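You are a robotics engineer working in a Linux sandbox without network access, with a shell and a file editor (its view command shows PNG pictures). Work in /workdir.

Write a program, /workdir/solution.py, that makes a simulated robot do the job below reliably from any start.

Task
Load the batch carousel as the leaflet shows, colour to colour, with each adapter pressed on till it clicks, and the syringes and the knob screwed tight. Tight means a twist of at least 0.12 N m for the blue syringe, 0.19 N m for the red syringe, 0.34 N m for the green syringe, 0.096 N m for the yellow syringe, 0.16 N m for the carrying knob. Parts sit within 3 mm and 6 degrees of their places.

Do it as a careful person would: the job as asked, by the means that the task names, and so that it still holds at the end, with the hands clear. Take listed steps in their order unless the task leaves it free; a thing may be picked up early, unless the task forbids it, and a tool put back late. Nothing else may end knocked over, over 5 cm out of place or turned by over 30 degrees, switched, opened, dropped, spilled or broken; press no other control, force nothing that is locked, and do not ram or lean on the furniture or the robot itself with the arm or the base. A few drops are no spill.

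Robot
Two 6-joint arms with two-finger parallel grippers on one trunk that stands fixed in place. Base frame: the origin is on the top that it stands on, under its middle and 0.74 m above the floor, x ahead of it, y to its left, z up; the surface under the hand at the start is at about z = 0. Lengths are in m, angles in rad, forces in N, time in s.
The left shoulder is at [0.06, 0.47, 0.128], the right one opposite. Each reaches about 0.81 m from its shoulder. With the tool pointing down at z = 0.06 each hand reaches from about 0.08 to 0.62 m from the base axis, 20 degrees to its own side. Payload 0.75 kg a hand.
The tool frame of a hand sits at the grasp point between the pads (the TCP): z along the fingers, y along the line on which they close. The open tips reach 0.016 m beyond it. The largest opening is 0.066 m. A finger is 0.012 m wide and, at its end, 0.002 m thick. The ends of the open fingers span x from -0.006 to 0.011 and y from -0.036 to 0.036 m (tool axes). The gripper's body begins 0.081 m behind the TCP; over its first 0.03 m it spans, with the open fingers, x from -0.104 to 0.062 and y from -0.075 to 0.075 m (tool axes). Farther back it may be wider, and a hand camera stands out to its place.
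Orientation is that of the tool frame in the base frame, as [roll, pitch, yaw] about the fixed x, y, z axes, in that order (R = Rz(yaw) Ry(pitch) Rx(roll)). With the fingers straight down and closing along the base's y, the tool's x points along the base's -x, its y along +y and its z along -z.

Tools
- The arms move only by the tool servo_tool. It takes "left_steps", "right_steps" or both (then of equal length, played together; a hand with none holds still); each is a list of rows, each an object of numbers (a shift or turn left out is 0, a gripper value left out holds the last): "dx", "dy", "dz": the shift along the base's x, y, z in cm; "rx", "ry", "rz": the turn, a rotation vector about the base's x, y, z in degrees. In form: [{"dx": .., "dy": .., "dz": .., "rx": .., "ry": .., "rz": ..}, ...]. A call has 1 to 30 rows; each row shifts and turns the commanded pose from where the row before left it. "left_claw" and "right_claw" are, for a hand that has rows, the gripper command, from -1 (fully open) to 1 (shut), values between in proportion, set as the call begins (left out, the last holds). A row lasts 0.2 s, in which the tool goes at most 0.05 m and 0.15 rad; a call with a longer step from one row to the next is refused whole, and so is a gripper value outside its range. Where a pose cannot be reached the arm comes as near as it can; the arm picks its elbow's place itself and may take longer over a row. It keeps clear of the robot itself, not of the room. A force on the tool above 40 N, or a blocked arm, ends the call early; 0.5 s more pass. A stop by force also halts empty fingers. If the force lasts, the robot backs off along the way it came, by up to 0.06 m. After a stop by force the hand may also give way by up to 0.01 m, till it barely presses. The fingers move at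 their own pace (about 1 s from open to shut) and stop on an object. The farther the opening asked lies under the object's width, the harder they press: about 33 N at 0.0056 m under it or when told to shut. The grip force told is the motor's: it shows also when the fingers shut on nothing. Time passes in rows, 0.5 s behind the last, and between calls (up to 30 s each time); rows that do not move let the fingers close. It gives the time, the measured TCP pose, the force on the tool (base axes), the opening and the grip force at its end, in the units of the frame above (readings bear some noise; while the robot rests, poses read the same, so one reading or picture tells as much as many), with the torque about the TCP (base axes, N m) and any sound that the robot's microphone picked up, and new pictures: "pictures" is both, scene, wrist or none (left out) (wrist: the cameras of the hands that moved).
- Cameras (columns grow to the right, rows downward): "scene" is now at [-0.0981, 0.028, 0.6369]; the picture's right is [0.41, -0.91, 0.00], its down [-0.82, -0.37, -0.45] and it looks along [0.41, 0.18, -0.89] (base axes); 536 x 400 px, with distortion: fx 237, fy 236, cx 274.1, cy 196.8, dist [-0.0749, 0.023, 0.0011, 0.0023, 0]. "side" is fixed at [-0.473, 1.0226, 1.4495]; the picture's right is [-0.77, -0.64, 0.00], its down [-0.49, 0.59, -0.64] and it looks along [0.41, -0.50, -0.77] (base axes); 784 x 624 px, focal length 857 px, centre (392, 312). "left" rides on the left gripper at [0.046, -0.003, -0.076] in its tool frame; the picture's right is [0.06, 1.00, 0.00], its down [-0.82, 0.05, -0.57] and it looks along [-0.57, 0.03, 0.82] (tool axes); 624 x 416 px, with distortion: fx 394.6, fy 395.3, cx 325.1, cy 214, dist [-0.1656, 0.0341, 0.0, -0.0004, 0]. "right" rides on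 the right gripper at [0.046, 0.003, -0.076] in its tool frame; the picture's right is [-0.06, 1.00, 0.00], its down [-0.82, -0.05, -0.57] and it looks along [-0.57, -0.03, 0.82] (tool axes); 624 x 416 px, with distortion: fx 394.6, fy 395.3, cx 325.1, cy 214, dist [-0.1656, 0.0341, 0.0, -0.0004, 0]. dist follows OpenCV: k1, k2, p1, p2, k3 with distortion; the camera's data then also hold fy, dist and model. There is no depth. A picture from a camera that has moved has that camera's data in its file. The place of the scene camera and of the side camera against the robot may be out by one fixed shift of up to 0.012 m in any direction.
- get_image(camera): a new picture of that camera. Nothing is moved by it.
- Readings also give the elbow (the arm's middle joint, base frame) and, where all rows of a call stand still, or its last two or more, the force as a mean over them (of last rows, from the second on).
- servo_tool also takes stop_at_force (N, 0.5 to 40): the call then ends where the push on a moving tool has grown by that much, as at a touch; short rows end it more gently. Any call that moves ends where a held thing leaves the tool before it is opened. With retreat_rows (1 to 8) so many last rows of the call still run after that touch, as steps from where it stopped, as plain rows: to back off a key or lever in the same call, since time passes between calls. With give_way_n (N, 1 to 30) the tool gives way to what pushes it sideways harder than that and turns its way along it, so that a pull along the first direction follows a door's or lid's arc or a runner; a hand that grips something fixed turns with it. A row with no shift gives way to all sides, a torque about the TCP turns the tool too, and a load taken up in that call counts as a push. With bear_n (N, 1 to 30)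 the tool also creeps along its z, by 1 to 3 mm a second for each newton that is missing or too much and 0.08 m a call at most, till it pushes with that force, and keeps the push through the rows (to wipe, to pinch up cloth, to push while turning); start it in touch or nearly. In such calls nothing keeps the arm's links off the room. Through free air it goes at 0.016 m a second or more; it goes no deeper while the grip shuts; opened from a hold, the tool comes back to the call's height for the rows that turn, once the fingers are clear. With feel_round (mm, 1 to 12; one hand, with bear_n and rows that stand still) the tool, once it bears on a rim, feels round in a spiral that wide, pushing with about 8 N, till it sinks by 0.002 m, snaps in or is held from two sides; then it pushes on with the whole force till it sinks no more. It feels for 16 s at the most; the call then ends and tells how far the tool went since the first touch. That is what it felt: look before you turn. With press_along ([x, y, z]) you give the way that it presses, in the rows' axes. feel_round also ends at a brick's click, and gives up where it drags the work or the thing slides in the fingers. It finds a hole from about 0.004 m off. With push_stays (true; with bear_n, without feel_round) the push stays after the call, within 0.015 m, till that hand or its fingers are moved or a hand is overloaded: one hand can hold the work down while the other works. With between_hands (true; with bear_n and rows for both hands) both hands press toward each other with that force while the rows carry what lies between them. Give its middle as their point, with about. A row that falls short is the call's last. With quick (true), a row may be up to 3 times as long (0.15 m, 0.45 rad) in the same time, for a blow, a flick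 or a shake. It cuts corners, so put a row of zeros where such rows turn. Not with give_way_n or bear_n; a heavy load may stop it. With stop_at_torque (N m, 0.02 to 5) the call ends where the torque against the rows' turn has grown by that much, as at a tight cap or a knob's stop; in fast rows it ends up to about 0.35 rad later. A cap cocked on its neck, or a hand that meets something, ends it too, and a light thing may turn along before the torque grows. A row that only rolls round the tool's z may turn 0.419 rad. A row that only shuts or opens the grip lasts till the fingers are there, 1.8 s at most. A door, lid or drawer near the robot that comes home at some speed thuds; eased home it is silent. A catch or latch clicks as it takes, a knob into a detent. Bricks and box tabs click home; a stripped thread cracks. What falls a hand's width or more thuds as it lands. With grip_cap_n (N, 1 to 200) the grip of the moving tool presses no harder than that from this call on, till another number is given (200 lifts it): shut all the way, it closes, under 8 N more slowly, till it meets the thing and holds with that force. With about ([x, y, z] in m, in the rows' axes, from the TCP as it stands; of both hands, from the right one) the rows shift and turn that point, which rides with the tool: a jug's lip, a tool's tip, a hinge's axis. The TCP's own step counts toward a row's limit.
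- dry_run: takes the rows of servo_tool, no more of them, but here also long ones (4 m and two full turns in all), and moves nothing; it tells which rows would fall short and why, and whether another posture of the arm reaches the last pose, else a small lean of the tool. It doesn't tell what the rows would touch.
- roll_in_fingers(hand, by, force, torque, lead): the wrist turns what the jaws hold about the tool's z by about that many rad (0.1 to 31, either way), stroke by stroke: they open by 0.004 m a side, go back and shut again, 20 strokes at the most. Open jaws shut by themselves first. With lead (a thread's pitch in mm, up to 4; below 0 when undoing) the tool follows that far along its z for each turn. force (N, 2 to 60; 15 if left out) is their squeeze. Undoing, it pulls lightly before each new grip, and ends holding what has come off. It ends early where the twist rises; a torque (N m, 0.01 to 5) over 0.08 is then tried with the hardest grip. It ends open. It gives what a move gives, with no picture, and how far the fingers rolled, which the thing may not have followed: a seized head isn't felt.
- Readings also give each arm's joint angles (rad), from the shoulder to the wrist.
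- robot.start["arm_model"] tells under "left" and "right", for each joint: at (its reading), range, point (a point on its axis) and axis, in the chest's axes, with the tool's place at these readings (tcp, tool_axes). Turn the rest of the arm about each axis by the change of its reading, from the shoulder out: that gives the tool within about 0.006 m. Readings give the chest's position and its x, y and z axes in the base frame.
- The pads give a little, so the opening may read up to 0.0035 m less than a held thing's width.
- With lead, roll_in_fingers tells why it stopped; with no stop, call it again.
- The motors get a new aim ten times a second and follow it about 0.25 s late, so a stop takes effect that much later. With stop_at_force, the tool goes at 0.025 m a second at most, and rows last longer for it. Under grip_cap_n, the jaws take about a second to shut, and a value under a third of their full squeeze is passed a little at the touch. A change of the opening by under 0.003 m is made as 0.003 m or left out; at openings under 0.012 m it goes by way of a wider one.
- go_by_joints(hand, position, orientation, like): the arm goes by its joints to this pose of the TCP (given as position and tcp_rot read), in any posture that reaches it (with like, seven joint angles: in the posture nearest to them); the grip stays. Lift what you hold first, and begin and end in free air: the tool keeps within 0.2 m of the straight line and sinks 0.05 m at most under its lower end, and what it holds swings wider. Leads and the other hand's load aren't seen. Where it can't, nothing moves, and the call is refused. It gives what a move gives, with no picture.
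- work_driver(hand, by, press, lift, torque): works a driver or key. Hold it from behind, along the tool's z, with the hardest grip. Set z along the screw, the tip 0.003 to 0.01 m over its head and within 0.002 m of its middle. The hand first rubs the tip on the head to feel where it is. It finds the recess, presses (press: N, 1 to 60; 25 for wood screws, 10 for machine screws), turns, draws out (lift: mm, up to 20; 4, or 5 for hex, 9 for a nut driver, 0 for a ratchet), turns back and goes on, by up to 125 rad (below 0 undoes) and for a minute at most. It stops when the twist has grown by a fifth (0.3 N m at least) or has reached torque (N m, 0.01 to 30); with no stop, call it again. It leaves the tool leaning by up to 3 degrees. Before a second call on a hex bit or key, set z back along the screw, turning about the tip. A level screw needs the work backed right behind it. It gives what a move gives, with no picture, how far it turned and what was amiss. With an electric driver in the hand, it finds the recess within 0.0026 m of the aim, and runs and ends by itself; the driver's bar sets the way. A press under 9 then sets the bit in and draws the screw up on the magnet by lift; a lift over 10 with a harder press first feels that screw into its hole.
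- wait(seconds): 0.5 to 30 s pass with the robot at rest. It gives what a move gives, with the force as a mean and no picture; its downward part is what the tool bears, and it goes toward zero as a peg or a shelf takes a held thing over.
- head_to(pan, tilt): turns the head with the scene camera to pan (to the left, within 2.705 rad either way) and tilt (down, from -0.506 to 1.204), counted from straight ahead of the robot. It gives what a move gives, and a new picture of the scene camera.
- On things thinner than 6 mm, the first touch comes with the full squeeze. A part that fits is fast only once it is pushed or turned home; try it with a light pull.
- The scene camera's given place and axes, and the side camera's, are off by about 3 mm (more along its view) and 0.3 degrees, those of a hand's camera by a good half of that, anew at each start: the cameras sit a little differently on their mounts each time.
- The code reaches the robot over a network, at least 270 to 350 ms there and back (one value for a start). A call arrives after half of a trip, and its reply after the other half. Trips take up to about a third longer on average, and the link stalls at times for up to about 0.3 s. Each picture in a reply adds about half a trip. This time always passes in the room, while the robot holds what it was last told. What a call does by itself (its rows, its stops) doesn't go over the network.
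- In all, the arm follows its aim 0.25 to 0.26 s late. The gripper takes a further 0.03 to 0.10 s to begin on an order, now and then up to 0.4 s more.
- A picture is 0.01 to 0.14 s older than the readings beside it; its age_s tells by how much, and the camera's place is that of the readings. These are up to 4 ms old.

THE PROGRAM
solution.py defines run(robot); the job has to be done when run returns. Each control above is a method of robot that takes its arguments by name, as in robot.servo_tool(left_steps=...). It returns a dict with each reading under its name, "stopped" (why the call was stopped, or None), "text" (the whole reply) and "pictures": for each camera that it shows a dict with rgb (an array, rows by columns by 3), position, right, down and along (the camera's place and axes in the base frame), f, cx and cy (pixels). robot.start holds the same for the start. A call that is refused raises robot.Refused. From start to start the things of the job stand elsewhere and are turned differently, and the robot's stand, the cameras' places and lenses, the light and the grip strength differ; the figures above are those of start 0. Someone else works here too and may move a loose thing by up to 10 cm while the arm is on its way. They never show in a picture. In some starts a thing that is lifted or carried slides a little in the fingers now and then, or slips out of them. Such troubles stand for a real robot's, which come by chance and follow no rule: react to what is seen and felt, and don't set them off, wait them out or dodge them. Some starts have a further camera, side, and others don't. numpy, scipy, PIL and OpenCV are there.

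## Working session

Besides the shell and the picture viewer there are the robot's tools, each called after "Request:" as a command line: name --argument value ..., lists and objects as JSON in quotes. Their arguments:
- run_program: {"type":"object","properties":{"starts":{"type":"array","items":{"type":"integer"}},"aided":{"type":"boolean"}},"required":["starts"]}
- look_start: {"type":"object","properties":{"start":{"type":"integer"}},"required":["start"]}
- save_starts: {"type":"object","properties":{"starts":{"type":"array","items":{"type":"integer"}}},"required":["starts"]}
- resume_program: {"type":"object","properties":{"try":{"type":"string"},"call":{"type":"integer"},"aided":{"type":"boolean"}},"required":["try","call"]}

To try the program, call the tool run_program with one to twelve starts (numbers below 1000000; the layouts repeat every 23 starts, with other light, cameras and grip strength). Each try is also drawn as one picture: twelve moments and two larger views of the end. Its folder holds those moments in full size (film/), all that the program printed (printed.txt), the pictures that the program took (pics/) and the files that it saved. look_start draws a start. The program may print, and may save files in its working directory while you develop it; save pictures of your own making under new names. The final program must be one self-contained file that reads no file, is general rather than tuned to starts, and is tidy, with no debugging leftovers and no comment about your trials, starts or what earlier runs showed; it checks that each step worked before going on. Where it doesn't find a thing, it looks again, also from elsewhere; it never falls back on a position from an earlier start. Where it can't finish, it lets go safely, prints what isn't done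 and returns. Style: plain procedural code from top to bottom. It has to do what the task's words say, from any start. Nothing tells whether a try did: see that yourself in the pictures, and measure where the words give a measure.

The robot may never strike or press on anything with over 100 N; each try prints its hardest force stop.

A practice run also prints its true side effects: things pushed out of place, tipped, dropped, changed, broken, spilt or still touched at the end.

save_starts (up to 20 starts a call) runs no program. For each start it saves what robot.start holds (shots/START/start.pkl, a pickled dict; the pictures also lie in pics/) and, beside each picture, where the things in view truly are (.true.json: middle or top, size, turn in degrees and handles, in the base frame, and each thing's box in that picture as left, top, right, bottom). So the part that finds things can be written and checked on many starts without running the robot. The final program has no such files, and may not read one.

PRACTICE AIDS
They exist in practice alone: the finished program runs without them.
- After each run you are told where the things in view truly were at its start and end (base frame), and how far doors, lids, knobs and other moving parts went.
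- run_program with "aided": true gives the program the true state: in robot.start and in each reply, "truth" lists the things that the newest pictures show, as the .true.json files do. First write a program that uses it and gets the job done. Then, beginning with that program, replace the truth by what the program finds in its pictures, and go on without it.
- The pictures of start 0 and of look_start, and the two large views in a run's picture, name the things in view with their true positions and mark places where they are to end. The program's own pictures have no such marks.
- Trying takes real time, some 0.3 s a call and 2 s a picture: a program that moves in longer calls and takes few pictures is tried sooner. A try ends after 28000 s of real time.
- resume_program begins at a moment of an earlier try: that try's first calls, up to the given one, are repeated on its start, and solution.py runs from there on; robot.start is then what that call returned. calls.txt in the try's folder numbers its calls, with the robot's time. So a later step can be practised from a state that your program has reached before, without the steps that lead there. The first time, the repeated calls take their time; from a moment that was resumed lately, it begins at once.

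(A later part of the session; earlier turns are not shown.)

```bash
cd /workdir; sed -n 1,520p solution.py
```

```text
"""Loads the batch carousel in the leaflet's order: the knob, then the cups, vials, adapters and syringes.

All parts are bodies of revolution, whose outlines are fitted to the hands' pictures. The empty carousel serves to
calibrate both arms. The left hand puts everything in place; the right one passes it the lying parts and holds each
adapter while its syringe is tightened. Poses are 4 x 4 matrices; a part's frame has its z along the axis, up from
its foot. Lengths are in m and angles in rad unless said otherwise."""

from functools import cache
from heapq import heappop, heappush
from itertools import islice, product

import cv2
import numpy as np
from scipy.optimize import least_squares
from scipy.spatial import cKDTree
from scipy.spatial.distance import cdist
from scipy.spatial.transform import Rotation

# ---------------------------------------------------------------- poses

UP = np.array([0.0, 0.0, 1.0])


def frame(R=None, p=(0, 0, 0)):
    T = np.eye(4)
    if R is not None:
        T[:3, :3] = R
    T[:3, 3] = p
    return T


def rot(w):
    return cv2.Rodrigues(np.array(w, float))[0]


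def rotvec(R):
    return Rotation.from_matrix(R).as_rotvec()


def rot_y(a):
    c, s = np.cos(a), np.sin(a)
    return np.array([[c, 0, s], [0, 1, 0], [-s, 0, c]])


def rot_z(a):
    c, s = np.cos(a), np.sin(a)
    return np.array([[c, -s, 0], [s, c, 0], [0, 0, 1]])


def inv(T):
    return frame(T[:3, :3].T, -T[:3, :3].T @ T[:3, 3])


def apply(T, points):
    return np.asarray(points, float) @ T[:3, :3].T + T[:3, 3]


def length(v):
    return np.linalg.norm(v, axis=-1)


def unit(v):
    v = np.asarray(v, float)
    return v / np.maximum(length(v), 1e-12)[..., None]


def small(x):
    """The pose of a shift and a rotation vector."""
    return frame(rot(x[3:6]), x[:3])


def six(T):
    return np.r_[T[:3, 3], rotvec(T[:3, :3])]


def moved(T, shift):
    return frame(T[:3, :3], T[:3, 3] + shift)


def raised(T, height):
    return moved(T, UP * height)


def swing(a, b):
    """The least rotation that takes direction a to direction b."""
    axis = np.cross(a, b)
    if length(axis) < 1e-9 and np.dot(a, b) < 0:
        return rot(np.pi * unit(np.cross(a, [0.6, 0.48, 0.64])))
    return rot(unit(axis) * np.arctan2(length(axis), np.dot(a, b)))


def backed(T, distance):
    """A tool pose drawn back along its fingers."""
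    return moved(T, -distance * T[:3, 2])


def spun(T, angle):
    return T @ frame(rot_z(angle))


def lean_of(T):
    """The angle between a pose's z and the way up."""
    return np.arccos(np.clip(T[2, 2], -1, 1))


def angles(step):
    return np.radians(np.arange(-180, 180, step))


def heading(v):
    return np.arctan2(v[1], v[0])


def level(angle):
    return np.array([np.cos(angle), np.sin(angle), 0.0])


def wrap(angle):
    return (angle + np.pi) % (2 * np.pi) - np.pi


def pointing(yaw, pitch=0.0):
    """Tool axes with the fingers down, then swung out toward the heading yaw by pitch."""
    return rot_z(yaw) @ rot_y(-pitch) @ np.diag([-1.0, 1.0, -1.0])


# ---------------------------------------------------------------- shapes of the parts

RED, GREEN, BLUE, YELLOW, TABLE, WHITE, METAL, GLASS, RUBBER, BLACK = range(10)
COLOURS = {"yellow": YELLOW, "green": GREEN, "red": RED, "blue": BLUE}
PAINT = np.array([[200, 45, 40], [35, 140, 75], [40, 95, 180], [225, 170, 35], [150] * 3,
                  [220] * 3, [160] * 3, [120] * 3, [100] * 3, [40] * 3], float)
TINT = PAINT - PAINT.mean(1, keepdims=True)
RING_ANGLE = {"green": 45, "red": 135, "blue": 225, "yellow": 315}
RING_CIRCLE, PLATE_RADIUS, PLATE_TOP = 0.0663, 0.1, 0.018

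# The height of each part's foot when it is in place, and how far it goes into or over what takes it.
SEAT = {"knob": 0.034, "cup": 0.018, "vial": 0.023, "adapter": 0.0705, "syringe": 0.0919, "stack": 0.0919}
ENTRY = {"knob": 0.014, "cup": 0.0075, "vial": 0.019, "adapter": 0.0095, "syringe": 0.0076, "stack": 0.019}

# Where the middle of each part's paint lies along its axis, and how the part may rest: the lean of its axis
# in degrees and the height of that middle. The likeliest rest comes first.
MIDDLE = {"knob": 0.056, "cup": 0.013, "vial": 0.02, "adapter": 0.008, "syringe": 0.064, "stack": 0.064, "socket": 0.025}
RESTS = {"knob": [(84, 0.0147), (0, 0.056), (180, 0.0106)], "cup": [(0, 0.013), (90, 0.021), (180, 0.011)],
         "vial": [(0, 0.02), (90, 0.015)], "adapter": [(0, 0.008), (90, 0.0143), (125, 0.0148)],
         "syringe": [(90, 0.0095), (0, 0.072)], "stack": [(92, 0.011), (0, 0.133)], "socket": [(0, 0.025)]}


def solid(*corners):
    """A body of revolution: corners of its profile as (radius, height) in mm, each with the material that follows."""
    a = np.array(corners, float)
    profile = a[:, :2] / 1000
    passed = np.r_[0, np.cumsum(length(np.diff(profile, axis=0)))]
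    marks = np.linspace(0, passed[-1], int(passed[-1] / 0.004) + 2)
    skin = [r * level(angle) + z * UP
            for r, z in zip(np.interp(marks, passed, profile[:, 0]), np.interp(marks, passed, profile[:, 1]))
            for angle in np.linspace(0, 2 * np.pi, int(2 * np.pi * r / 0.004) + 1, endpoint=False)]
    return {"profile": profile, "material": a[:-1, 2].astype(int), "skin": np.array(skin)}


@cache
def shape_of(kind, c=BLACK):
    if kind == "cup":
        return solid((0, 0, c), (19.5, 0, c), (21, 1.5, c), (21, 24, c), (17.5, 24, c), (15.9, 22.4, c),
                     (15.9, 5, c), (0, 5, c))
    if kind == "vial":
        return solid((0, 0, GLASS), (15, 0, GLASS), (15.25, 5.8, c), (15.25, 37.6, GLASS), (15, 39, GLASS),
                     (8, 46, GLASS), (8, 49.5, GLASS), (10, 49.5, GLASS), (10, 56, GLASS), (9, 57, METAL),
                     (4.3, 57, RUBBER), (0, 57, RUBBER))
    if kind == "adapter":
        return solid((0, 0, c), (14.5, 0, c), (14.5, 13.5, c), (7, 15.6, WHITE), (7, 21.4, WHITE),
                     (3.2, 21.4, WHITE), (3.2, 29, WHITE), (0, 29, WHITE))
    if kind == "syringe":
        return solid((0, 0, WHITE), (6.05, 0, WHITE), (6.05, 7.5, WHITE), (8.5, 10.8, WHITE), (8.5, 39.8, c),
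                     (8.5, 82.4, WHITE), (10.5, 82.4, WHITE), (10.5, 85.4, WHITE), (4.5, 85.4, c), (4.5, 95.7, c),
                     (9.2, 95.7, c), (9.2, 98, c), (0, 98, c))
    if kind == "socket":
        return solid((13, 6, RUBBER), (13, 31.5, TABLE), (9.5, 31.5, BLACK), (9.5, 8, BLACK), (0, 8, BLACK))
    return solid((0, 0, BLACK), (4.2, 0, METAL), (10.3, 0, METAL), (10.3, 15.5, METAL), (7.2, 19.7, METAL),
                 (7.2, 45.7, BLACK), (10.7, 45.7, BLACK), (14.7, 50, BLACK), (14.7, 64.1, BLACK),
                 (12.2, 66.6, BLACK), (0, 66.6, BLACK))


def placed(T, bodies):
    return [(body, T @ pose) for body, pose in bodies]


@cache
def bodies_of(kind, colour):
    """A part as a list of (solid, pose); a stack is a syringe with its adapter and vial on it."""
    kinds = ("syringe", "adapter", "vial") if kind == "stack" else (kind,)
    return [(shape_of(k, COLOURS.get(colour, BLACK)), raised(frame(), SEAT[k] - SEAT[kind] if k != kind else 0))
            for k in kinds]


def points_on(bodies):
    return np.vstack([apply(T, body["skin"]) for body, T in bodies])


@cache
def skin_of(kind):
    """Points on a part's surface, with the wings of a syringe's flange."""
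    points = points_on(bodies_of(kind, None))
    wings = [0.015 * level(a) + 0.084 * UP for a in angles(20) if abs(np.sin(a)) > 0.6]
    return np.vstack([points, wings]) if kind in ("syringe", "stack") else points


def ring_place(colour):
    return RING_CIRCLE * level(np.radians(RING_ANGLE[colour])) + UP * PLATE_TOP


CAROUSEL = [(solid((0, 2, METAL), (100, 2, METAL), (100, 17.4, WHITE), (99.4, 18, WHITE), (0, 18, WHITE)), frame()),
            (solid((12, 18, METAL), (12, 34, METAL), (4, 34, METAL), (4, 47, METAL), (3, 48, METAL), (0, 48, METAL)), frame())]
CAROUSEL += [(solid((27.8, 0, c), (27.8, 7.5, c), (22.9, 7.5, c), (21.9, 6.5, c), (21.9, 0, c)),
              frame(None, ring_place(colour))) for colour, c in COLOURS.items()]


# ---------------------------------------------------------------- pictures and outline fitting

# How many pixels away an outline is sought in each round of a fit.
NEAR, FAR = (8, 4, 2), (24, 14, 8, 5, 3, 2)


def make_view(picture):
    """A white-balanced picture with its lens data."""
    rgb = picture["rgb"].astype(np.float32)
    some = rgb[::3, ::3].reshape(-1, 3)
    bright = some.mean(1)
    grey = (bright > 80) & (some.max(1) < 245) & (np.ptp(some, axis=1) < 0.3 * bright)
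    cast = np.median(some[grey] / bright[grey, None], axis=0) if grey.sum() > 200 else np.ones(3)
    u, _, v = np.linalg.svd(np.column_stack([picture["right"], picture["down"], picture["along"]]))
    return {"image": cv2.GaussianBlur(rgb / cast.astype(np.float32), (0, 0), 0.7),
            "free": np.full(rgb.shape[:2], 99, np.float32), "pose": frame(u @ v, picture["position"]),
            "f": np.array([picture["f"], picture.get("fy", picture["f"])]),
            "centre": np.array([picture["cx"], picture["cy"]]) - 0.5,
            "dist": np.array(picture.get("dist", np.zeros(5)), float)}


def distance_from_fingers(view, opening):
    """For each pixel of a hand's picture, how many pixels it lies from that hand's fingers; 0 on the border."""
    covered = np.zeros(view["free"].shape, np.uint8)
    for side in (-1, 1):
        corners = [(x * breadth, side * (opening / 2 + y), z) for x in (-1, 1)
                   for z, breadth, ys in ((0.018, 0.008, (-0.001, 0.005)), (-0.035, 0.028, (0.002, 0.034)),
                                          (-0.06, 0.028, (0.003, 0.045))) for y in ys]
        pixels = project(view, apply(inv(view["in_tool"]), corners))
        cv2.fillConvexPoly(covered, cv2.convexHull(pixels.astype(np.int32)), 1)
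    dull = (view["image"].max(2) < 85) & (np.ptp(view["image"], axis=2) < 22)
    fingers = cv2.morphologyEx(covered & dull, cv2.MORPH_OPEN, np.ones((3, 3)))
    return np.pad(cv2.distanceTransform(1 - fingers, cv2.DIST_L2, 3)[1:-1, 1:-1], 1)


def project(view, points):
    """Pixels of points given in the camera's frame."""
    x = points[..., :2] / np.maximum(points[..., 2:], 1e-3)
    k1, k2, p1, p2, k3 = view["dist"]
    r2 = np.minimum((x ** 2).sum(-1, keepdims=True), 2.5)
    a, b = x[..., :1], x[..., 1:]
    skew = np.concatenate([2 * p1 * a * b + p2 * (r2 + 2 * a * a), p1 * (r2 + 2 * b * b) + 2 * p2 * a * b], -1)
    return (x * (1 + r2 * (k1 + r2 * (k2 + r2 * k3))) + skew) * view["f"] + view["centre"]


def rays(view, pixels):
    """Lines of sight of pixels in the camera's frame."""
    pixels = np.asarray(pixels, float)
    x = (pixels - view["centre"]) / view["f"]
    one = np.ones(pixels.shape[:-1] + (1,))
    for _ in range(10):
        x = x + (pixels - project(view, np.concatenate([x, one], -1))) / view["f"]
    return np.concatenate([x, one], -1)


def sample(image, pixels):
    grid = pixels.astype(np.float32).reshape(-1, pixels.shape[-2], 2)
    values = cv2.remap(image, grid, None, cv2.INTER_LINEAR, borderMode=cv2.BORDER_REPLICATE)
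    return values.reshape(pixels.shape[:-1] + image.shape[2:])


def cast_rays(sights, bodies):
    """Depth and material that lines of sight meet among (solid, pose in the camera's frame) bodies."""
    depth, material = np.full(len(sights), np.inf), np.full(len(sights), TABLE)
    for body, T in bodies:
        eye, d, profile = -T[:3, :3].T @ T[:3, 3], sights @ T[:3, :3], body["profile"]
        middle = (profile[:, 1].max() + profile[:, 1].min()) / 2
        away = eye - UP * middle
        size = (profile[:, 0] ** 2 + (profile[:, 1] - middle) ** 2).max()
        near = np.nonzero(away @ away - (d @ away) ** 2 / (d * d).sum(1) < size * 1.01)[0]
        if not len(near):
            continue
        d = d[near]
        (r0, z0), (r1, z1) = profile[:-1].T, profile[1:].T
        flat = np.abs(z1 - z0) < 1e-7
        slope = (r1 - r0) / np.where(flat, 1, z1 - z0)
        r, dr = r0 + slope * (eye[2] - z0), slope * d[:, 2:]
        a = (d[:, :2] ** 2).sum(1, keepdims=True) - dr * dr
        b = (d[:, :2] @ eye[:2])[:, None] - r * dr
        with np.errstate(all="ignore"):
            root = np.sqrt(b * b - a * (eye[:2] @ eye[:2] - r * r))
            t = np.stack([(-b - root) / a, (-b + root) / a])
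            z = eye[2] + t * d[:, 2:]
            wall = np.where((t > 0) & (z >= np.minimum(z0, z1)) & (z <= np.maximum(z0, z1)), t, np.inf).min(0)
            t = (z0 - eye[2]) / d[:, 2:]
            r = np.hypot(eye[0] + t * d[:, :1], eye[1] + t * d[:, 1:2])
            face = np.where((t > 0) & (r >= np.minimum(r0, r1)) & (r <= np.maximum(r0, r1)), t, np.inf)
        t = np.where(flat, face, wall)
        first, t = t.argmin(1), t.min(1)
        closer = t < depth[near]
        depth[near[closer]], material[near[closer]] = t[closer], body["material"][first[closer]]
    return depth, material


def outline(view, body, T, gap):
    """Points on a body's rims and side contours, gap pixels apart, with their tangents (its own frame)."""
    profile, eye, out = body["profile"], -T[:3, :3].T @ T[:3, 3], []
    for i, (r, z) in enumerate(profile):
        density = view["f"][0] / max(length(eye - UP * z), 0.03) / gap
        if r > 0:
            a = np.linspace(0, 2 * np.pi, int(np.clip(2 * np.pi * r * density, 12, 160)), endpoint=False)
            out.append(np.column_stack([r * np.cos(a), r * np.sin(a), a * 0 + z, -np.sin(a), np.cos(a), a * 0]))
        dr, dz = profile[min(i + 1, len(profile) - 1)] - profile[i]
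        if abs(dz) < 1e-6:
            continue
        cosine = (dz * r - dr * (z - eye[2])) / (dz * max(length(eye[:2]), 1e-6))
        if abs(cosine) < 1:
            count = max(1, int(np.hypot(dr, dz) * density))
            share = (np.arange(count)[:, None] + 0.5) / count
            for a in heading(eye) + np.arccos(cosine) * np.array([1, -1]):
                step = dr * level(a) + dz * UP
                out.append(np.hstack([r * level(a) + z * UP + share * step, share * 0 + unit(step)]))
    return np.vstack(out)


def edges(view, bodies, use, gap=3.0):
    """Where the first `use` bodies should show a border between two materials."""
    lines = [outline(view, body, T, gap) for body, T in bodies[:use]]
    owner = np.repeat(np.arange(len(lines)), [len(line) for line in lines])
    own = np.vstack(lines)[:, :3]
    points = np.vstack([apply(T, line[:, :3]) for line, (_, T) in zip(lines, bodies)])
    ahead = points + 1e-4 * np.vstack([line[:, 3:] @ T[:3, :3].T for line, (_, T) in zip(lines, bodies)])
    pixels = project(view, points)
    keep = (points[:, 2] > 0.02) & (pixels > 3).all(1) & (pixels < np.array(view["free"].shape[::-1]) - 4).all(1)
    owner, own, points, ahead, pixels = owner[keep], own[keep], points[keep], ahead[keep], pixels[keep]
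    normal = unit((project(view, ahead) - pixels)[:, ::-1] * [1, -1])
    sights = points / points[:, 2:]
    across = unit(np.cross(ahead / ahead[:, 2:] - sights, UP)) / view["f"][0]
    depth, material = cast_rays(np.vstack([sights + k * across for k in (-0.05, 0.05, -2.5, 2.5)]), bodies)
    depth, material = depth.reshape(4, -1), material.reshape(4, -1)
    look = np.where(material[:2].min(0) < TABLE, np.minimum(material, TABLE), material)
    keep = (depth[:2].min(0) > points[:, 2] - 0.003) & (look[0] != look[1]) & (look[:2] == look[2:]).all(0)
    keep &= (material[:2].min(0) < TABLE) | (material[:2] != GLASS).all(0)
    before, after = material[0, keep], material[1, keep]
    tinted = np.minimum(before, after) < TABLE
    step = PAINT[after, 0] - PAINT[before, 0]
    return {"owner": owner[keep], "own": own[keep], "pixels": pixels[keep], "normal": normal[keep], "tinted": tinted,
            "contrast": np.where(tinted[:, None], unit(TINT[after] - TINT[before]), np.sign(step)[:, None] / 3),
            "signed": tinted | ((before != METAL) & (after != METAL)) | (np.maximum(before, after) >= RUBBER)}


def find_edges(view, edge, reach):
    """The picture's nearest matching border along each edge normal, with a weight."""
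    s = np.arange(-reach - 1.5, reach + 1.6, 0.5)
    pixels = edge["pixels"][:, None] + s[None, :, None] * edge["normal"][:, None]
    values = (sample(view["image"], pixels) * edge["contrast"][:, None]).sum(2)
    rise, s = (values[:, 4:] - values[:, :-4]) / 2, s[2:-2]
    rise = np.where(edge["signed"][:, None], rise, np.abs(rise))
    peak = (rise[:, 1:-1] >= rise[:, :-2]) & (rise[:, 1:-1] > rise[:, 2:]) & (sample(view["free"], pixels)[:, 3:-3] > 4)
    score = np.where(peak, rise[:, 1:-1], 0) * np.exp(-0.5 * (s[1:-1] / (0.8 * reach)) ** 2)
    j, i = score.argmax(1) + 1, np.arange(len(score))
    a, b, c = rise[i, j - 1], rise[i, j], rise[i, j + 1]
    offset = s[j] + 0.5 * np.clip(0.5 * (a - c) / np.minimum(a - 2 * b + c, -1e-6), -1, 1)
    return edge["pixels"] + offset[:, None] * edge["normal"], np.where(score.max(1) > 3, np.minimum(b / 12, 1), 0)


def fit_outline(view, scene, spread, use, reaches):
    """Fits the numbers x of scene(x), a list of bodies, to the picture; spread tells how far from 0 they may lie.

    Gives x, the share of the outline that matches, and the number of outline points in sight."""
    x = np.zeros(len(spread))
    for reach in reaches:
        edge = edges(view, scene(x), use)
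        if len(edge["owner"]) < 8:
            return x, 0.0, 0
        found, weight = find_edges(view, edge, reach)

        def misses(numbers):
            poses = np.array([T for _, T in scene(numbers)[:use]])[edge["owner"]]
            points = np.einsum("nij,nj->ni", poses[:, :3, :3], edge["own"]) + poses[:, :3, 3]
            return ((project(view, points) - found) * edge["normal"]).sum(1)

        miss = misses(x)
        slopes = np.column_stack([misses(x + d) - miss for d in np.diag(spread / 1000)]) * 1000
        step = np.zeros(len(x))
        for k in range(6):
            w = weight / (1 + ((miss + slopes @ step) / max(0.6, reach / 3 * 0.8 ** k)) ** 2) ** 2
            step = -np.linalg.solve(slopes.T @ (slopes * w[:, None]) + np.eye(len(x)),
                                    slopes.T @ (w * miss) + x / spread)
        x = x + step * spread
    in_sight = sample(view["free"], edge["pixels"]) > 4
    matches = (np.abs(miss + slopes @ step) < 1.2) & (weight > 0) & in_sight
    return x, matches.sum() / max(in_sight.sum(), 1), in_sight.sum()


def best_turn(view, bodies, use, reach):
    """The small turn of the camera's frame that lays an outline best on the picture, and the contrast along it."""
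    edge = edges(view, bodies, use, gap=7)
    if len(edge["owner"]) < 8:
        return frame(), 0.0
    best = np.zeros(2)
    for step, span in ((3, reach), (1, 3)):
        steps = np.arange(-span, span + 1, step)
        shifts = np.stack(np.meshgrid(steps, steps), -1).reshape(-1, 2) + best
        pixels, half = edge["pixels"] + shifts[:, None], (step / 2 + 1) * edge["normal"]
        rise = ((sample(view["image"], pixels + half) - sample(view["image"], pixels - half)) * edge["contrast"]).sum(2)
        rise = np.clip(np.where(edge["signed"], rise, 0.3 * np.abs(rise)), -40, 40)
        contrast = (rise * (sample(view["free"], pixels) > 3)).mean(1)
        best = shifts[contrast.argmax()]
    middle = edge["pixels"].mean(0)
    return frame(swing(rays(view, middle), rays(view, middle + best))), contrast.max()


def fit_pose(view, bodies, pose, pivot, spread, others, reaches, use=None):
    """Fits a thing's pose to a picture by shifting it along, and turning it about, the axes of the frame `pivot`.

    With `use`, only so many of its bodies count; the rest, like the others, just hide them.
    Gives the pose, the share of the outline that matches, and the number of outline points in sight."""
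    camera, local = inv(view["pose"]), inv(pivot) @ pose
    others = placed(camera, others)
    x, quality, count = fit_outline(view, lambda x: placed(camera @ pivot @ small(x) @ local, bodies) + others,
                                    np.maximum(spread, 1e-6), use or len(bodies), reaches)
    return small(six(pivot @ small(x) @ local)), quality, count


def evidence(fit):
    """How much a picture speaks for a fit: matching outline points count for it, the others against it."""
    _, quality, count = fit
    return count * (quality - 0.4)


def carousel_in_view(view, guess):
    """The empty carousel's pose in the camera's frame, from a rough guess, and how well it fits."""
    for span in (60, 12):
        guess = best_turn(view, placed(guess, CAROUSEL), len(CAROUSEL), span)[0] @ guess
    x, quality, _ = fit_outline(view, lambda x: placed(guess @ small(x), CAROUSEL), np.array([0.01] * 3 + [0.06] * 3),
                                len(CAROUSEL), (16, 12, 8, 5, 3, 2))
    return guess @ small(x), quality


# ---------------------------------------------------------------- the arms

SHOULDER = {"left": np.array([0.06, 0.47, 0.128]), "right": np.array([0.06, -0.47, 0.128])}
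UPPER_ARM, FOREARM, HAND, CRANK = np.hypot(0.3, 0.06), 0.3, 0.1997, np.arctan2(0.06, 0.3)
JOINT_LOW = np.array([-2.9, -1.7, 0.42, -2.6, 0.2, -3.0])
JOINT_HIGH = np.array([2.9, 1.17, 2.95, 2.6, 2.1, 3.0])
JOINT_PLAY = np.array([3.5, 10.0, 7.5, 3.5, 3.5, 3.5]) / 1000
OPENING = 0.066
LENS, SIGHT = np.array([0.046, 0.0, -0.076]), unit([-0.33, 0, 0.94])

state = {}


class Trouble(Exception):
    """A step did not work out."""


def chain(hand, q):
    """The tool's pose at joint angles q, with a point on each joint's axis and the axes."""
    turret = rot_z(q[0])
    forearm = turret @ rot_y(q[1] + q[2])
    elbow = SHOULDER[hand] + UPPER_ARM * (turret @ rot_y(q[1] + CRANK))[:, 2]
    wrist = elbow + FOREARM * forearm[:, 2]
    rolled = forearm @ rot_z(q[3])
    R = rolled @ rot_y(q[4]) @ rot_z(q[5])
    return (frame(R, wrist + HAND * R[:, 2]), np.array([SHOULDER[hand], SHOULDER[hand], elbow, wrist, wrist, wrist]),
            np.array([UP, turret[:, 1], turret[:, 1], forearm[:, 2], rolled[:, 1], R[:, 2]]))


def forward(hand, q):
    return chain(hand, q)[0]


def backward(hand, T):
    """Joint angles for a tool pose, elbow up; the arm is stretched where the pose is out of reach."""
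    wrist = T[:3, 3] - HAND * T[:3, 2] - SHOULDER[hand]
    lean = np.arccos(wrist[2] / length(wrist))
    d = np.clip(length(wrist), 0.02, UPPER_ARM + FOREARM - 1e-6)
    shoulder = lean - np.arccos((UPPER_ARM ** 2 + d * d - FOREARM ** 2) / (2 * UPPER_ARM * d)) - CRANK
    forearm = lean + np.arccos((FOREARM ** 2 + d * d - UPPER_ARM ** 2) / (2 * FOREARM * d))
    M = (rot_z(heading(wrist)) @ rot_y(forearm)).T @ T[:3, :3]
    return np.array([heading(wrist), shoulder, forearm - shoulder, np.arctan2(M[1, 2], M[0, 2]),
                     np.arccos(np.clip(M[2, 2], -1, 1)), np.arctan2(M[2, 1], -M[2, 0])])


def told_pose(hand):
    reading = state["reading"]
    return frame(Rotation.from_euler("xyz", reading[hand + "_tcp_rot"]).as_matrix(), reading[hand + "_position"])


def joints(hand):
    return state["joints"][hand].copy()


def true_pose(hand, q, errors=None):
    """The tool's real pose at read joint angles. Errors: six joint offsets, the base's shift, the camera's seat."""
    errors = state["errors"][hand] if errors is None else errors
    return moved(forward(hand, q + errors[:6]), errors[6:9])


def tool(hand):
    return true_pose(hand, joints(hand))


def joints_for(hand, T):
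    errors = state["errors"][hand]
    q = backward(hand, moved(T, -errors[6:9])) - errors[:6]
    q[5] = wrap(q[5])
    return q


def in_range(q):
    return bool((q >= JOINT_LOW).all() and (q <= JOINT_HIGH).all())
```

```bash
cd /workdir; sed -n 521,1040p solution.py
```

```text
def width(hand):
    return state["reading"][hand + "_width"]


def ask(control, **arguments):
    """Calls a control of the robot and keeps its readings."""
    try:
        reply = getattr(state["robot"], control)(**arguments)
    except state["robot"].Refused as refusal:
        raise Trouble(f"{control} was refused: {refusal}") from refusal
    if "left_position" in reply:
        note_readings(reply)
    return reply


def note_readings(reply):
    state["reading"] = reply
    state["heard"] += str(reply.get("heard") or "")
    state["joints"] = {hand: backward(hand, told_pose(hand)) for hand in SHOULDER}


def aimed(hand):
    """The joint angles that the arm is commanded to; it rests a little off them."""
    return backward(hand, state["aim"][hand])


def row_between(a, b):
    """The shift and turn from one tool pose to another, in the units of a row."""
    return np.r_[(b[:3, 3] - a[:3, 3]) * 100, np.degrees(rotvec(b[:3, :3] @ a[:3, :3].T))]


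def as_row(step):
    return dict(zip(("dx", "dy", "dz", "rx", "ry", "rz"), step.tolist()))


def play(hand, path, **options):
    """Leads the arm's command through a list of joint angles; tells whether the asked stop on torque ended it."""
    aims = [state["aim"][hand]] + [forward(hand, q) for q in path]
    rows = []
    for a, b in zip(aims, aims[1:]):
        step = row_between(a, b)
        count = int(max(length(step[:3]) / 4.9, length(step[3:]) / 8.5)) + 1
        rows += [as_row(step / count)] * count
    while rows:
        batch, rows = rows[:30], rows[30:]
        reply = ask("servo_tool", **{hand + "_steps": batch}, pictures="none", **options)
        stopped = reply["stopped"]
        if "out of reach" in reply["text"] and (rows or length(row_between(aims[-1], told_pose(hand))[:3]) > 0.7):
            stopped = "out of reach"
        if stopped:
            state["aim"][hand] = told_pose(hand)
            if "stop_at_torque" in options and "torque" in stopped:
                return True
            raise Trouble(f"the {hand} arm was stopped: {stopped}")
    state["aim"][hand] = aims[-1]
    return False


def paced(hand, way, speed):
    """A dense list of joint angles thinned to one a row, easing in and out."""
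    poses = [forward(hand, q) for q in way]
    cost = [max(length(b[:3, 3] - a[:3, 3]) / (0.2 * speed), length(rotvec(b[:3, :3] @ a[:3, :3].T)) / 0.135, 1e-6)
            for a, b in zip(poses, poses[1:])]
    passed = np.r_[0, np.cumsum(cost)]
    count = int(passed[-1]) + (3 if passed[-1] > 1 else 1)
    rates = np.minimum(np.minimum(np.arange(count) + 1, count - np.arange(count)) / 3, 1)
    marks = np.r_[0, np.cumsum(rates)] / rates.sum() * passed[-1]
    return np.column_stack([np.interp(marks, passed, column) for column in np.transpose(way)])


def follow(hand, way, speed=0.2):
    """Moves along joint angles, leading each joint by its friction play and easing the lead off at the end."""
    path = paced(hand, way, speed)
    moving = np.ptp(path, axis=0) > 0.0009
    lead = np.sign(np.diff(path, axis=0)) * JOINT_PLAY * moving
    path[:, ~moving] = path[0, ~moving]
    path += aimed(hand) - path[0]
    play(hand, [*(path[1:] + lead), path[-1] + lead[-1], path[-1] + lead[-1], path[-1]])


def joint_line(a, b):
    return np.linspace(a, b, int(np.abs(b - a).max() / 0.08) + 2)


def straight_line(hand, a, b):
    """Joint angles that take the tool straight from joint angles a to b."""
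    A, B = forward(hand, a), forward(hand, b)
    turn = rotvec(B[:3, :3] @ A[:3, :3].T)
    count = int(max(length(B[:3, 3] - A[:3, 3]) / 0.01, length(turn) / 0.08)) + 2
    return np.unwrap([backward(hand, frame(rot(turn * s) @ A[:3, :3], A[:3, 3] + s * (B[:3, 3] - A[:3, 3])))
                      for s in np.linspace(0, 1, count)], axis=0)


def off_by(hand, T, tip=(0, 0, 0)):
    """How far a point of the tool is from where a pose has it, in m. Height counts half, a degree as a millimetre."""
    here = tool(hand)
    return max(length((apply(T, tip) - apply(here, tip)) * [1, 1, 0.5]), length(six(inv(here) @ T)[3:]) * 0.057)


def go_straight(hand, T, speed=0.1, within=np.inf, tip=(0, 0, 0)):
    """Moves straight to a pose; with `within`, corrects till the tool's point `tip` is that near.

    For a correction each joint backs off and arrives from the same side again, so that its friction acts alike."""
    goal = joints_for(hand, T)
    way = straight_line(hand, joints(hand), goal)
    follow(hand, way, speed)
    lead = JOINT_PLAY * np.where(way[-1] < way[-2], -1, 1)
    for attempt in range(6):
        if off_by(hand, T, tip) < within:
            break
        q = aimed(hand) + (goal - joints(hand)) / (1 + 0.6 * attempt)
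        play(hand, [q + share * lead for share in (-1, -1, -0.5, 0, 0.5, 1, 1, 1, 0)])
    if off_by(hand, T, tip) > 4 * within:
        raise Trouble(f"the {hand} hand does not get to where it should be")


def set_fingers(hand, opening):
    if opening == 0 or abs(width(hand) - opening) > 0.002:
        claw = float(np.clip(1 - 2 * opening / OPENING, -1, 1))
        ask("servo_tool", **{hand + "_steps": [{}], hand + "_claw": claw}, pictures="none")


def camera_pose(hand, view, errors=None):
    errors = state["errors"][hand] if errors is None else errors
    return true_pose(hand, view["joints"], errors) @ small(errors[9:]) @ view["mount"]


def snap(hand):
    """A new picture of a hand's camera, with the camera's real pose in the tool's frame and in the room."""
    view = make_view(ask("get_image", camera=hand)["pictures"][hand])
    state["mounts"][hand].append(six(inv(told_pose(hand)) @ view["pose"]))
    view["mount"] = small(np.mean(state["mounts"][hand], axis=0))
    view["joints"] = state["joints"][hand] = backward(hand, view["pose"] @ inv(view["mount"]))
    view["pose"] = camera_pose(hand, view)
    view["in_tool"] = small(state["errors"][hand][9:]) @ view["mount"]
    view["free"] = distance_from_fingers(view, width(hand))
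    return view


def looking_at(point, R, distance):
    """The tool pose with axes R that shows a point between the fingers, that far from the camera."""
    return frame(R, point - R @ (LENS + distance * SIGHT))


# ---------------------------------------------------------------- finding things in pictures

def colour_mask(image, c):
    """Where a picture shows one of the four paints."""
    tint = image - image.mean(-1, keepdims=True)
    strength = length(tint)
    return (tint @ unit(TINT[c]) > 0.93 * strength) & (strength > 0.28 * image.mean(-1) + 6)


def on_level(view, pixels, height):
    """Where lines of sight meet a level."""
    sights, eye = rays(view, pixels) @ view["pose"][:3, :3].T, view["pose"][:3, 3]
    return eye + sights * (height - eye[2]) / np.minimum(sights[..., 2:], -1e-3)


def find_carousel(view, filled):
    """The carousel's pose from its four rings anywhere in a picture, or None; some rings may be filled."""
    cell, xs, ys = 0.003, np.arange(-0.1, 0.8, 0.003), np.arange(-0.6, 0.8, 0.003)
    places = np.stack(np.broadcast_arrays(xs[:, None], ys[None], PLATE_TOP + 0.005), -1)
    plan = sample(view["image"], project(view, apply(inv(view["pose"]), places)))
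    radius = np.hypot(*np.mgrid[-12:13, -12:13]) * cell
    ring, hole = np.abs(radius - 0.025) < 0.003, radius < 0.016
    rings = {colour: cv2.filter2D(colour_mask(plan, c).astype(np.float32), -1,
                                  ring / ring.sum() - hole / hole.sum() * (colour not in filled))
             for colour, c in COLOURS.items()}
    best, pose = 0.0, None
    for yaw in np.radians(np.arange(0, 360, 4)):
        score = sum(np.roll(np.maximum(rings[colour], 0), -np.rint(rot_z(yaw) @ ring_place(colour) / cell)[:2].astype(int),
                            (0, 1)) for colour in COLOURS)
        if score.max() > best:
            i, j = np.unravel_index(score.argmax(), score.shape)
            best, pose = score.max(), frame(rot_z(yaw), [xs[i], ys[j], 0])
    return pose if best > 1.1 else None


def resting_pose(kind, middle, yaw, lean):
    """The pose of a part that has its paint's middle at a point and leans toward a heading."""
    R = rot_z(yaw) @ rot_y(lean)
    return frame(R, middle - MIDDLE[kind] * R[:, 2])


def middle_of(kind, pose):
    return apply(pose, UP * MIDDLE[kind])


def share_in_sight(view, kind, pose):
    """How much of a part lies within the picture and not behind the fingers."""
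    pixels = project(view, apply(inv(view["pose"]) @ pose, skin_of(kind)[::5]))
    inside = (pixels > 3).all(1) & (pixels < np.array(view["free"].shape[::-1]) - 4).all(1)
    return (inside & (sample(view["free"], pixels) > 3)).mean()


def share_painted(view, kind, colour, pose, others):
    """Of the pixels that would show a part's paint only if it is there, the share that does."""
    points, c = apply(inv(view["pose"]) @ pose, skin_of(kind)), COLOURS.get(colour, BLACK)
    with_it, without = (cast_rays(points / points[:, 2:], placed(inv(view["pose"]), bodies))[1] == c
                        for bodies in (others + placed(pose, bodies_of(kind, colour)), others))
    pixels = project(view, points)
    telling = with_it & ~without & (sample(view["free"], pixels) > 3)
    return (colour_mask(sample(view["image"], pixels), c) & telling).sum() / max(telling.sum(), 20)


def shifted_onto(view, bodies, pose, middle, reach):
    """A pose shifted on its middle's level so that the outline lies best on the picture, and the contrast along it."""
    camera = inv(view["pose"])
    turn, contrast = best_turn(view, placed(camera @ pose, bodies), len(bodies), reach)
    return moved(pose, on_level(view, project(view, apply(turn @ camera, middle)), middle[2]) - middle), contrast


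def fit_resting(view, kind, colour, pose, others, give):
    """Fits a resting part to a picture; it may be higher or lower by about `give`, and slope if it is lying."""
    turns = [20 * give, 20 * give, 0.1] if 0.02 < lean_of(pose) < 3.12 else [0, 0, 0]
    return fit_pose(view, bodies_of(kind, colour), pose, frame(None, middle_of(kind, pose)),
                    [0.005, 0.005, give, *turns], others, NEAR)


def way_up(view, pose):
    """A standing cup has the same outline either way up; gives its pose by whether its top is hollow or even."""
    foot = middle_of("cup", pose) * [1, 1, 0] + UP * apply(pose, skin_of("cup"))[:, 2].min()
    rim, hole = (project(view, apply(inv(view["pose"]), [foot + 0.024 * UP + radius * level(a) for a in angles(15)]))
                 for radius in (0.019, 0.013))
    free = (sample(view["free"], rim) > 3) & (sample(view["free"], hole) > 3)
    shade = np.abs(np.log((sample(view["image"], rim).sum(1) + 5) / (sample(view["image"], hole).sum(1) + 5)))
    if free.sum() < 8:
        return pose
    return frame(None, foot) if shade[free].mean() > 0.15 else frame(rot_y(np.pi), foot + 0.024 * UP)


def blobs(view, c):
    """Middles of the patches of a paint, or of black."""
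    if c == BLACK:
        dark = view["image"].max(2) < 0.5 * np.median(view["image"][view["free"] > 0])
        mask = dark & (np.ptp(view["image"], axis=2) < 12) & (view["free"] > 3)
    else:
        mask = colour_mask(view["image"], c)
    mask = cv2.morphologyEx(mask.astype(np.uint8), cv2.MORPH_OPEN, np.ones((4, 4)))
    density = cv2.GaussianBlur(mask.astype(np.float32), (0, 0), 7)
    density += cv2.GaussianBlur(density, (0, 0), 10) / 10
    peaks = (density == cv2.dilate(density, np.ones((21, 21)))) & (density > 0.25)
    return np.argwhere(peaks)[:, ::-1].astype(float)


def explain(view, pixel, colour, rests, others):
    """The part, of (kind, lean, height) rests, that best explains a patch of paint: its quality, kind and pose."""
    guesses = [(0.0, None, None)]
    for kind, lean, height in rests:
        middle = on_level(view, pixel, height)
        poses = [resting_pose(kind, middle, yaw, np.radians(lean)) for yaw in (angles(20) if lean % 180 else [0])]
        tries = [shifted_onto(view, bodies_of(kind, colour), pose, middle, 9 if lean % 180 else 15)
                 for pose in poses if share_in_sight(view, kind, pose) > 0.7]
        for pose, _ in sorted(tries, key=lambda t: -t[1])[:2]:
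            pose, quality, count = fit_resting(view, kind, colour, pose, others, 0.001 if lean % 180 else 0.0002)
            guesses.append((quality * share_in_sight(view, kind, pose) * min(count / 25, 1), kind, pose))
    return max(guesses, key=lambda guess: guess[0])


def table_edge(view):
    """How clearly a picture shows the table's left edge, where the top ends in darkness, and two points on it."""
    lines = np.array([[(0.3, y - slope, 0), (0.62, y + slope, 0)]
                      for y, slope in product(np.arange(0.46, 0.68, 0.002), np.arange(-0.02, 0.021, 0.002))])
    points = np.linspace(lines[:, 0], lines[:, 1], 32, axis=1)
    inner, outer = (project(view, apply(inv(view["pose"]), points + [0, side, 0])) for side in (-0.003, 0.003))
    drop = np.log((sample(view["image"], inner)[..., 2] + 5) / (sample(view["image"], outer)[..., 2] + 5))
    clear = (np.clip(drop, 0, 0.3) / 0.3 * (sample(view["free"], outer) > 3)).mean(1)
    return clear.max(), lines[clear >= 0.97 * clear.max()].mean(0)


def cabinet_beyond(edge):
    """Points on the cabinet that stands just beyond the far half of the table's left edge."""
    near, far = edge + [0, 0.02, 0]
    corner = near + 0.2 * (far - near)
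    foot = np.vstack([np.linspace(corner, corner + [0, 0.2, 0], 20), np.linspace(corner, corner + far - near, 32)])
    return np.vstack([foot + UP * height for height in np.arange(0, 0.5, 0.01)])


def features(view):
    """Lines of sight of a picture's distinct spots, in the room's axes, with their descriptions."""
    grey = np.clip(view["image"].mean(2), 0, 255).astype(np.uint8)
    spots, looks = cv2.SIFT_create(contrastThreshold=0.02).detectAndCompute(grey, (view["free"] > 6).astype(np.uint8))
    sights = unit(rays(view, np.array([spot.pt for spot in spots]).reshape(-1, 2)) @ view["pose"][:3, :3].T)
    return view["pose"][:3, 3], sights, looks


def triangulate(first, second):
    """Points that two pictures' features have in common."""
    (a, u, look_a), (b, v, look_b) = first, second
    if min(len(u), len(v)) < 2:
        return np.zeros((0, 3))
    pairs = np.array([(m.queryIdx, m.trainIdx) for m, n in cv2.BFMatcher().knnMatch(look_a, look_b, k=2)
                      if m.distance < 0.75 * n.distance], int).reshape(-1, 2)
    u, v = u[pairs[:, 0]], v[pairs[:, 1]]
    across = np.cross(u, v)
    square = np.maximum((across ** 2).sum(1), 1e-9)
    s, t = (np.cross(b - a, v) * across).sum(1) / square, (np.cross(b - a, u) * across).sum(1) / square
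    good = (np.abs(unit(across) @ (b - a)) < 0.003) & (square > 0.01) & (np.minimum(s, t) > 0.15) & (s < 0.8)
    return (a + s[:, None] * u)[good]


def leaflets(points):
    """Points on the leaflets, filled in from the planes that many seen points lie in."""
    points, filled, random = points[points[:, 2] > 0.03], [], np.random.default_rng(0)
    while len(points) > 60:
        triples = points[random.integers(len(points), size=(600, 3))]
        normals = unit(np.cross(triples[:, 1] - triples[:, 0], triples[:, 2] - triples[:, 0]))
        within = np.abs(points @ normals.T - (triples[:, 0] * normals).sum(1)) < 0.005
        within &= (np.abs(normals[:, 2]) < 0.7) & (length(normals) > 0.5)
        chosen = within[:, within.sum(0).argmax()]
        board = densest_group(points[chosen])
        if len(board) < 60:
            break
        centre = board.mean(0)
        normal = np.linalg.svd(board - centre, full_matrices=False)[2][2]
        across = unit(np.cross(UP, normal))
        slope = np.cross(normal, across)
        u, v = (board - centre) @ across, (board - centre) @ slope
        filled += [centre + a * across + b * slope for a in np.arange(u.min() - 0.02, u.max() + 0.025, 0.008)
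                   for b in np.arange(-centre[2] / slope[2], v.max() + 0.025, 0.008)]
        points = points[~chosen]
    return np.reshape(filled, (-1, 3))


def densest_group(points):
    """The points that hang together with the most crowded one."""
    near = cdist(points, points) < 0.045
    near &= near.sum(1) > 4
    group = near[near.sum(1).argmax()] if len(points) else np.zeros(0, bool)
    for _ in range(20):
        group = near[group].any(0)
    return points[group]


# ---------------------------------------------------------------- what is where

def seat_of(part):
    """A part's pose when it is in place."""
    place = ring_place(part["colour"])[:2] if part["colour"] else (0, 0)
    return state["carousel"] @ frame(None, [*place, SEAT[part["kind"]]])


def pose_of(part):
    """Where a part is believed to be, or None."""
    if part["hand"]:
        return tool(part["hand"]) @ inv(part["grip"])
    return seat_of(part) if part["seated"] else part["pose"]


def load_of(hand):
    return next((part for part in state["parts"] if part["hand"] == hand), None)


def other(hand):
    return "right" if hand == "left" else "left"


def known_parts(without):
    return [part for part in state["parts"] + state["sockets"]
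            if pose_of(part) is not None and not any(part is skipped for skipped in without)]


def known_bodies(*without):
    """The carousel and the parts, as they may hide each other in a picture."""
    return placed(state["carousel"], CAROUSEL) + [
        body for part in known_parts(without) for body in placed(pose_of(part), bodies_of(part["kind"], part["colour"]))]


# ---------------------------------------------------------------- keeping clear

ROBOT_POINTS = points_on(
    [(solid((48, 0, BLACK), (48, 70, BLACK), (30, 80, BLACK), (30, 500, BLACK)), frame(rot_y(-0.15)))]
    + [(solid((118, 0, BLACK), (107, 45, BLACK), (77, 85, BLACK), (50, 105, BLACK), (50, 160, BLACK)),
        frame(None, point * [1, 1, 0])) for point in SHOULDER.values()])
FARTHEST = np.array([0.68, 0.65])
NOWHERE = np.array([[0, 0, 9.0, 0]])


@cache
def hand_spheres(millimetres):
    """Spheres (x, y, z, radius) that fill a gripper opened so far, in its tool frame."""
    spheres = [(x, y, -0.1, 0.023) for x in (-0.015, 0.015) for y in np.linspace(-0.056, 0.056, 5)]
    spheres += [(-0.078, 0, -0.107, 0.034), (-0.045, 0, -0.12, 0.03), (0.047, 0, -0.09, 0.021),
                (0, 0, -0.135, 0.042), (0, 0, -0.17, 0.042)]
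    back = 0.001
    while back < 0.08:
        radius = 0.001 + 0.25 * back
        breadth = min(0.006 + 0.36 * back, 0.026) - radius
        spheres += [(x * breadth, side * (millimetres / 2000 + 0.04 * back + radius), 0.016 - back, radius)
                    for x in (-1, 0, 1) for side in (-1, 1)]
        back += 0.002 + radius
    return np.array(spheres)


def hand_shape(opening, part=None):
    """The spheres of a gripper and of the part that it holds."""
    spheres = hand_spheres(round(opening * 1000))
    if part is None:
        return spheres
    points = apply(inv(part["grip"]), skin_of(part["kind"])[::9])
    return np.vstack([spheres, np.column_stack([points, np.full(len(points), 0.002)])])


def all_round(shape):
    """The spheres of a hand, with those that its body sweeps through as the wrist rolls."""
    body = shape[shape[:, 3] > 0.02]
    body = body[length(body[:, :2]) + body[:, 3] > 0.07]
    return np.vstack([shape] + [np.column_stack([body[:, :3] @ rot_z(a), body[:, 3]]) for a in angles(45)])


def arm_spheres(hand, q, shape):
    """The spheres of a hand and its forearm in the room."""
    errors = state["errors"][hand]
    T, points, _ = chain(hand, q + errors[:6])
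    centres = np.vstack([apply(T, shape[:, :3]), np.linspace(points[2], points[3], 6)]) + errors[6:9]
    return np.column_stack([centres, np.r_[shape[:, 3], [0.04] * 6]])


def surroundings(*without):
    """A search tree of points on all that stands about."""
    points = [ROBOT_POINTS, state["upright"], points_on(placed(state["carousel"], CAROUSEL))]
    points += [apply(pose_of(part), skin_of(part["kind"])) for part in known_parts(without) if not part["hand"]]
    return cKDTree(np.vstack(points), balanced_tree=False)


def clearance(hand, way, shape, room, floor, other_arm=None):
    """For each set of joint angles, the least gap to the room, the other arm and the floor, which counts threefold."""
    if other_arm is None:
        other_arm = arm_spheres(other(hand), joints(other(hand)), hand_shape(width(other(hand)), load_of(other(hand))))
    spheres = np.vstack([arm_spheres(hand, q, shape) for q in way])
    centres = spheres[:, :3]
    gaps = np.min([room.query(centres, distance_upper_bound=0.07)[0], (FARTHEST - centres[:, :2]).min(1),
                   (cdist(centres, other_arm[:, :3]) - other_arm[:, 3]).min(1)], axis=0) - spheres[:, 3]
    return np.minimum(gaps, 3 * (centres[:, 2] - spheres[:, 3] - floor)).reshape(len(way), -1).min(1)


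def by_cost(options, surcharge, limit):
    """Gives (cost, ...) options in the order of their cost with its surcharge, which takes longer to work out."""
    heap = sorted((option[0], True, i) for i, option in enumerate(options))
    while heap and heap[0][0] < limit:
        cost, bare, i = heappop(heap)
        if bare:
            heappush(heap, (cost + surcharge(*options[i][1:]), False, i))
        else:
            yield options[i][1:]


def cheapest(options, surcharge, limit):
    return next(by_cost(options, surcharge, limit), None)


def reaches(hand, poses):
    """Whether an arm takes some poses with a little to spare. Close to the robot's own body, only the arm can tell."""
    place = poses[0][:3, 3]
    inward = min(([SHOULDER[hand], np.zeros(3)] - place) * [1, 1, 0], key=length)
    if length(inward) > 0.23:
        return True
    step_aside(other(hand))
    goals = [joints_for(hand, moved(T, 0.008 * unit(inward))) for T in poses]
    aims = [forward(hand, q) for q in [*np.linspace(aimed(hand), goals[0], 6), *goals[1:]]]
    text = ask("dry_run", **{hand + "_steps": [as_row(row_between(a, b)) for a, b in zip(aims, aims[1:])]})["text"]
    return not any(f" {row} (row" in text for row in range(5, len(aims)))


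def strain(way):
    """A cost for joint angles near their limits; endless beyond them."""
    margin = np.minimum(np.array(way) - JOINT_LOW, JOINT_HIGH - np.array(way)).min(0)
    if margin.min() < 0 or np.ptp(way, axis=0).max() > 1.5:
        return np.inf
    return np.exp(-margin / 0.2) @ [0.5, 0.5, 0.8, 0.5, 0.3, 0.2] + 0.02 * abs(way[0][5])


def hardship(hand, poses, shape, room, floor, wanted, other_arm=None):
    """A cost for taking tool poses: for strained joints, and for gaps narrower than wanted."""
    way = [joints_for(hand, T) for T in poses]
    cost = strain(way)
    if cost == np.inf:
        return cost
    return cost + 1.5 * max(1 - clearance(hand, way, shape, room, floor, other_arm).min() / wanted, 0) ** 2


def detours(hand, start, goal):
    """Lists of stops from start to goal: the direct one, and many by way of random higher places."""
    random = np.random.default_rng(1)
    yield [start, goal]
    for _, shares in product(range(60), ((0.5,), (0,), (1,), (0, 1), (0, 0.5, 1))):
        size, stops = random.uniform(0.02, 0.16), [start]
        for share in shares:
            q = start + share * (goal - start)
            shift = size * random.normal([0, 0, 0.7], 0.4)
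            stop = np.r_[backward(hand, moved(forward(hand, q), shift))[:5], q[5]]
            stops.append(np.clip(stop, JOINT_LOW, JOINT_HIGH))
        yield stops + [goal]


def travel(hand, goal):
    """Moves an arm and its load to joint angles by a way that keeps clear of everything."""
    ends, room, shape = np.array([joints(hand), goal]), surroundings(), hand_shape(width(hand), load_of(hand))
    end_gaps = clearance(hand, ends, shape, room, 0.012)
    weights = np.array([1, 1, 1, 0.5, 0.5, 0.1])

    def risk(stops):
        way = np.vstack([joint_line(a, b) for a, b in zip(stops, stops[1:])])
        needed = np.minimum((end_gaps - 0.004 + 0.05 * cdist(way * weights, ends * weights)).min(1), 0.025)
        return 200 * max((needed - clearance(hand, way, shape, room, 0.012)).max(), 0)

    direct = length((ends[1] - ends[0]) * weights)
    routes = [(length(np.diff(stops, axis=0) * weights).sum() - direct + 0.1 * (len(stops) - 2), stops)
              for stops in detours(hand, *ends)]
    route = cheapest(routes, risk, 4)
    if route is None:
        raise Trouble(f"no clear way for the {hand} arm")
    for stop in route[0][1:]:
        follow(hand, joint_line(joints(hand), stop))


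def travel_to(hand, T):
```

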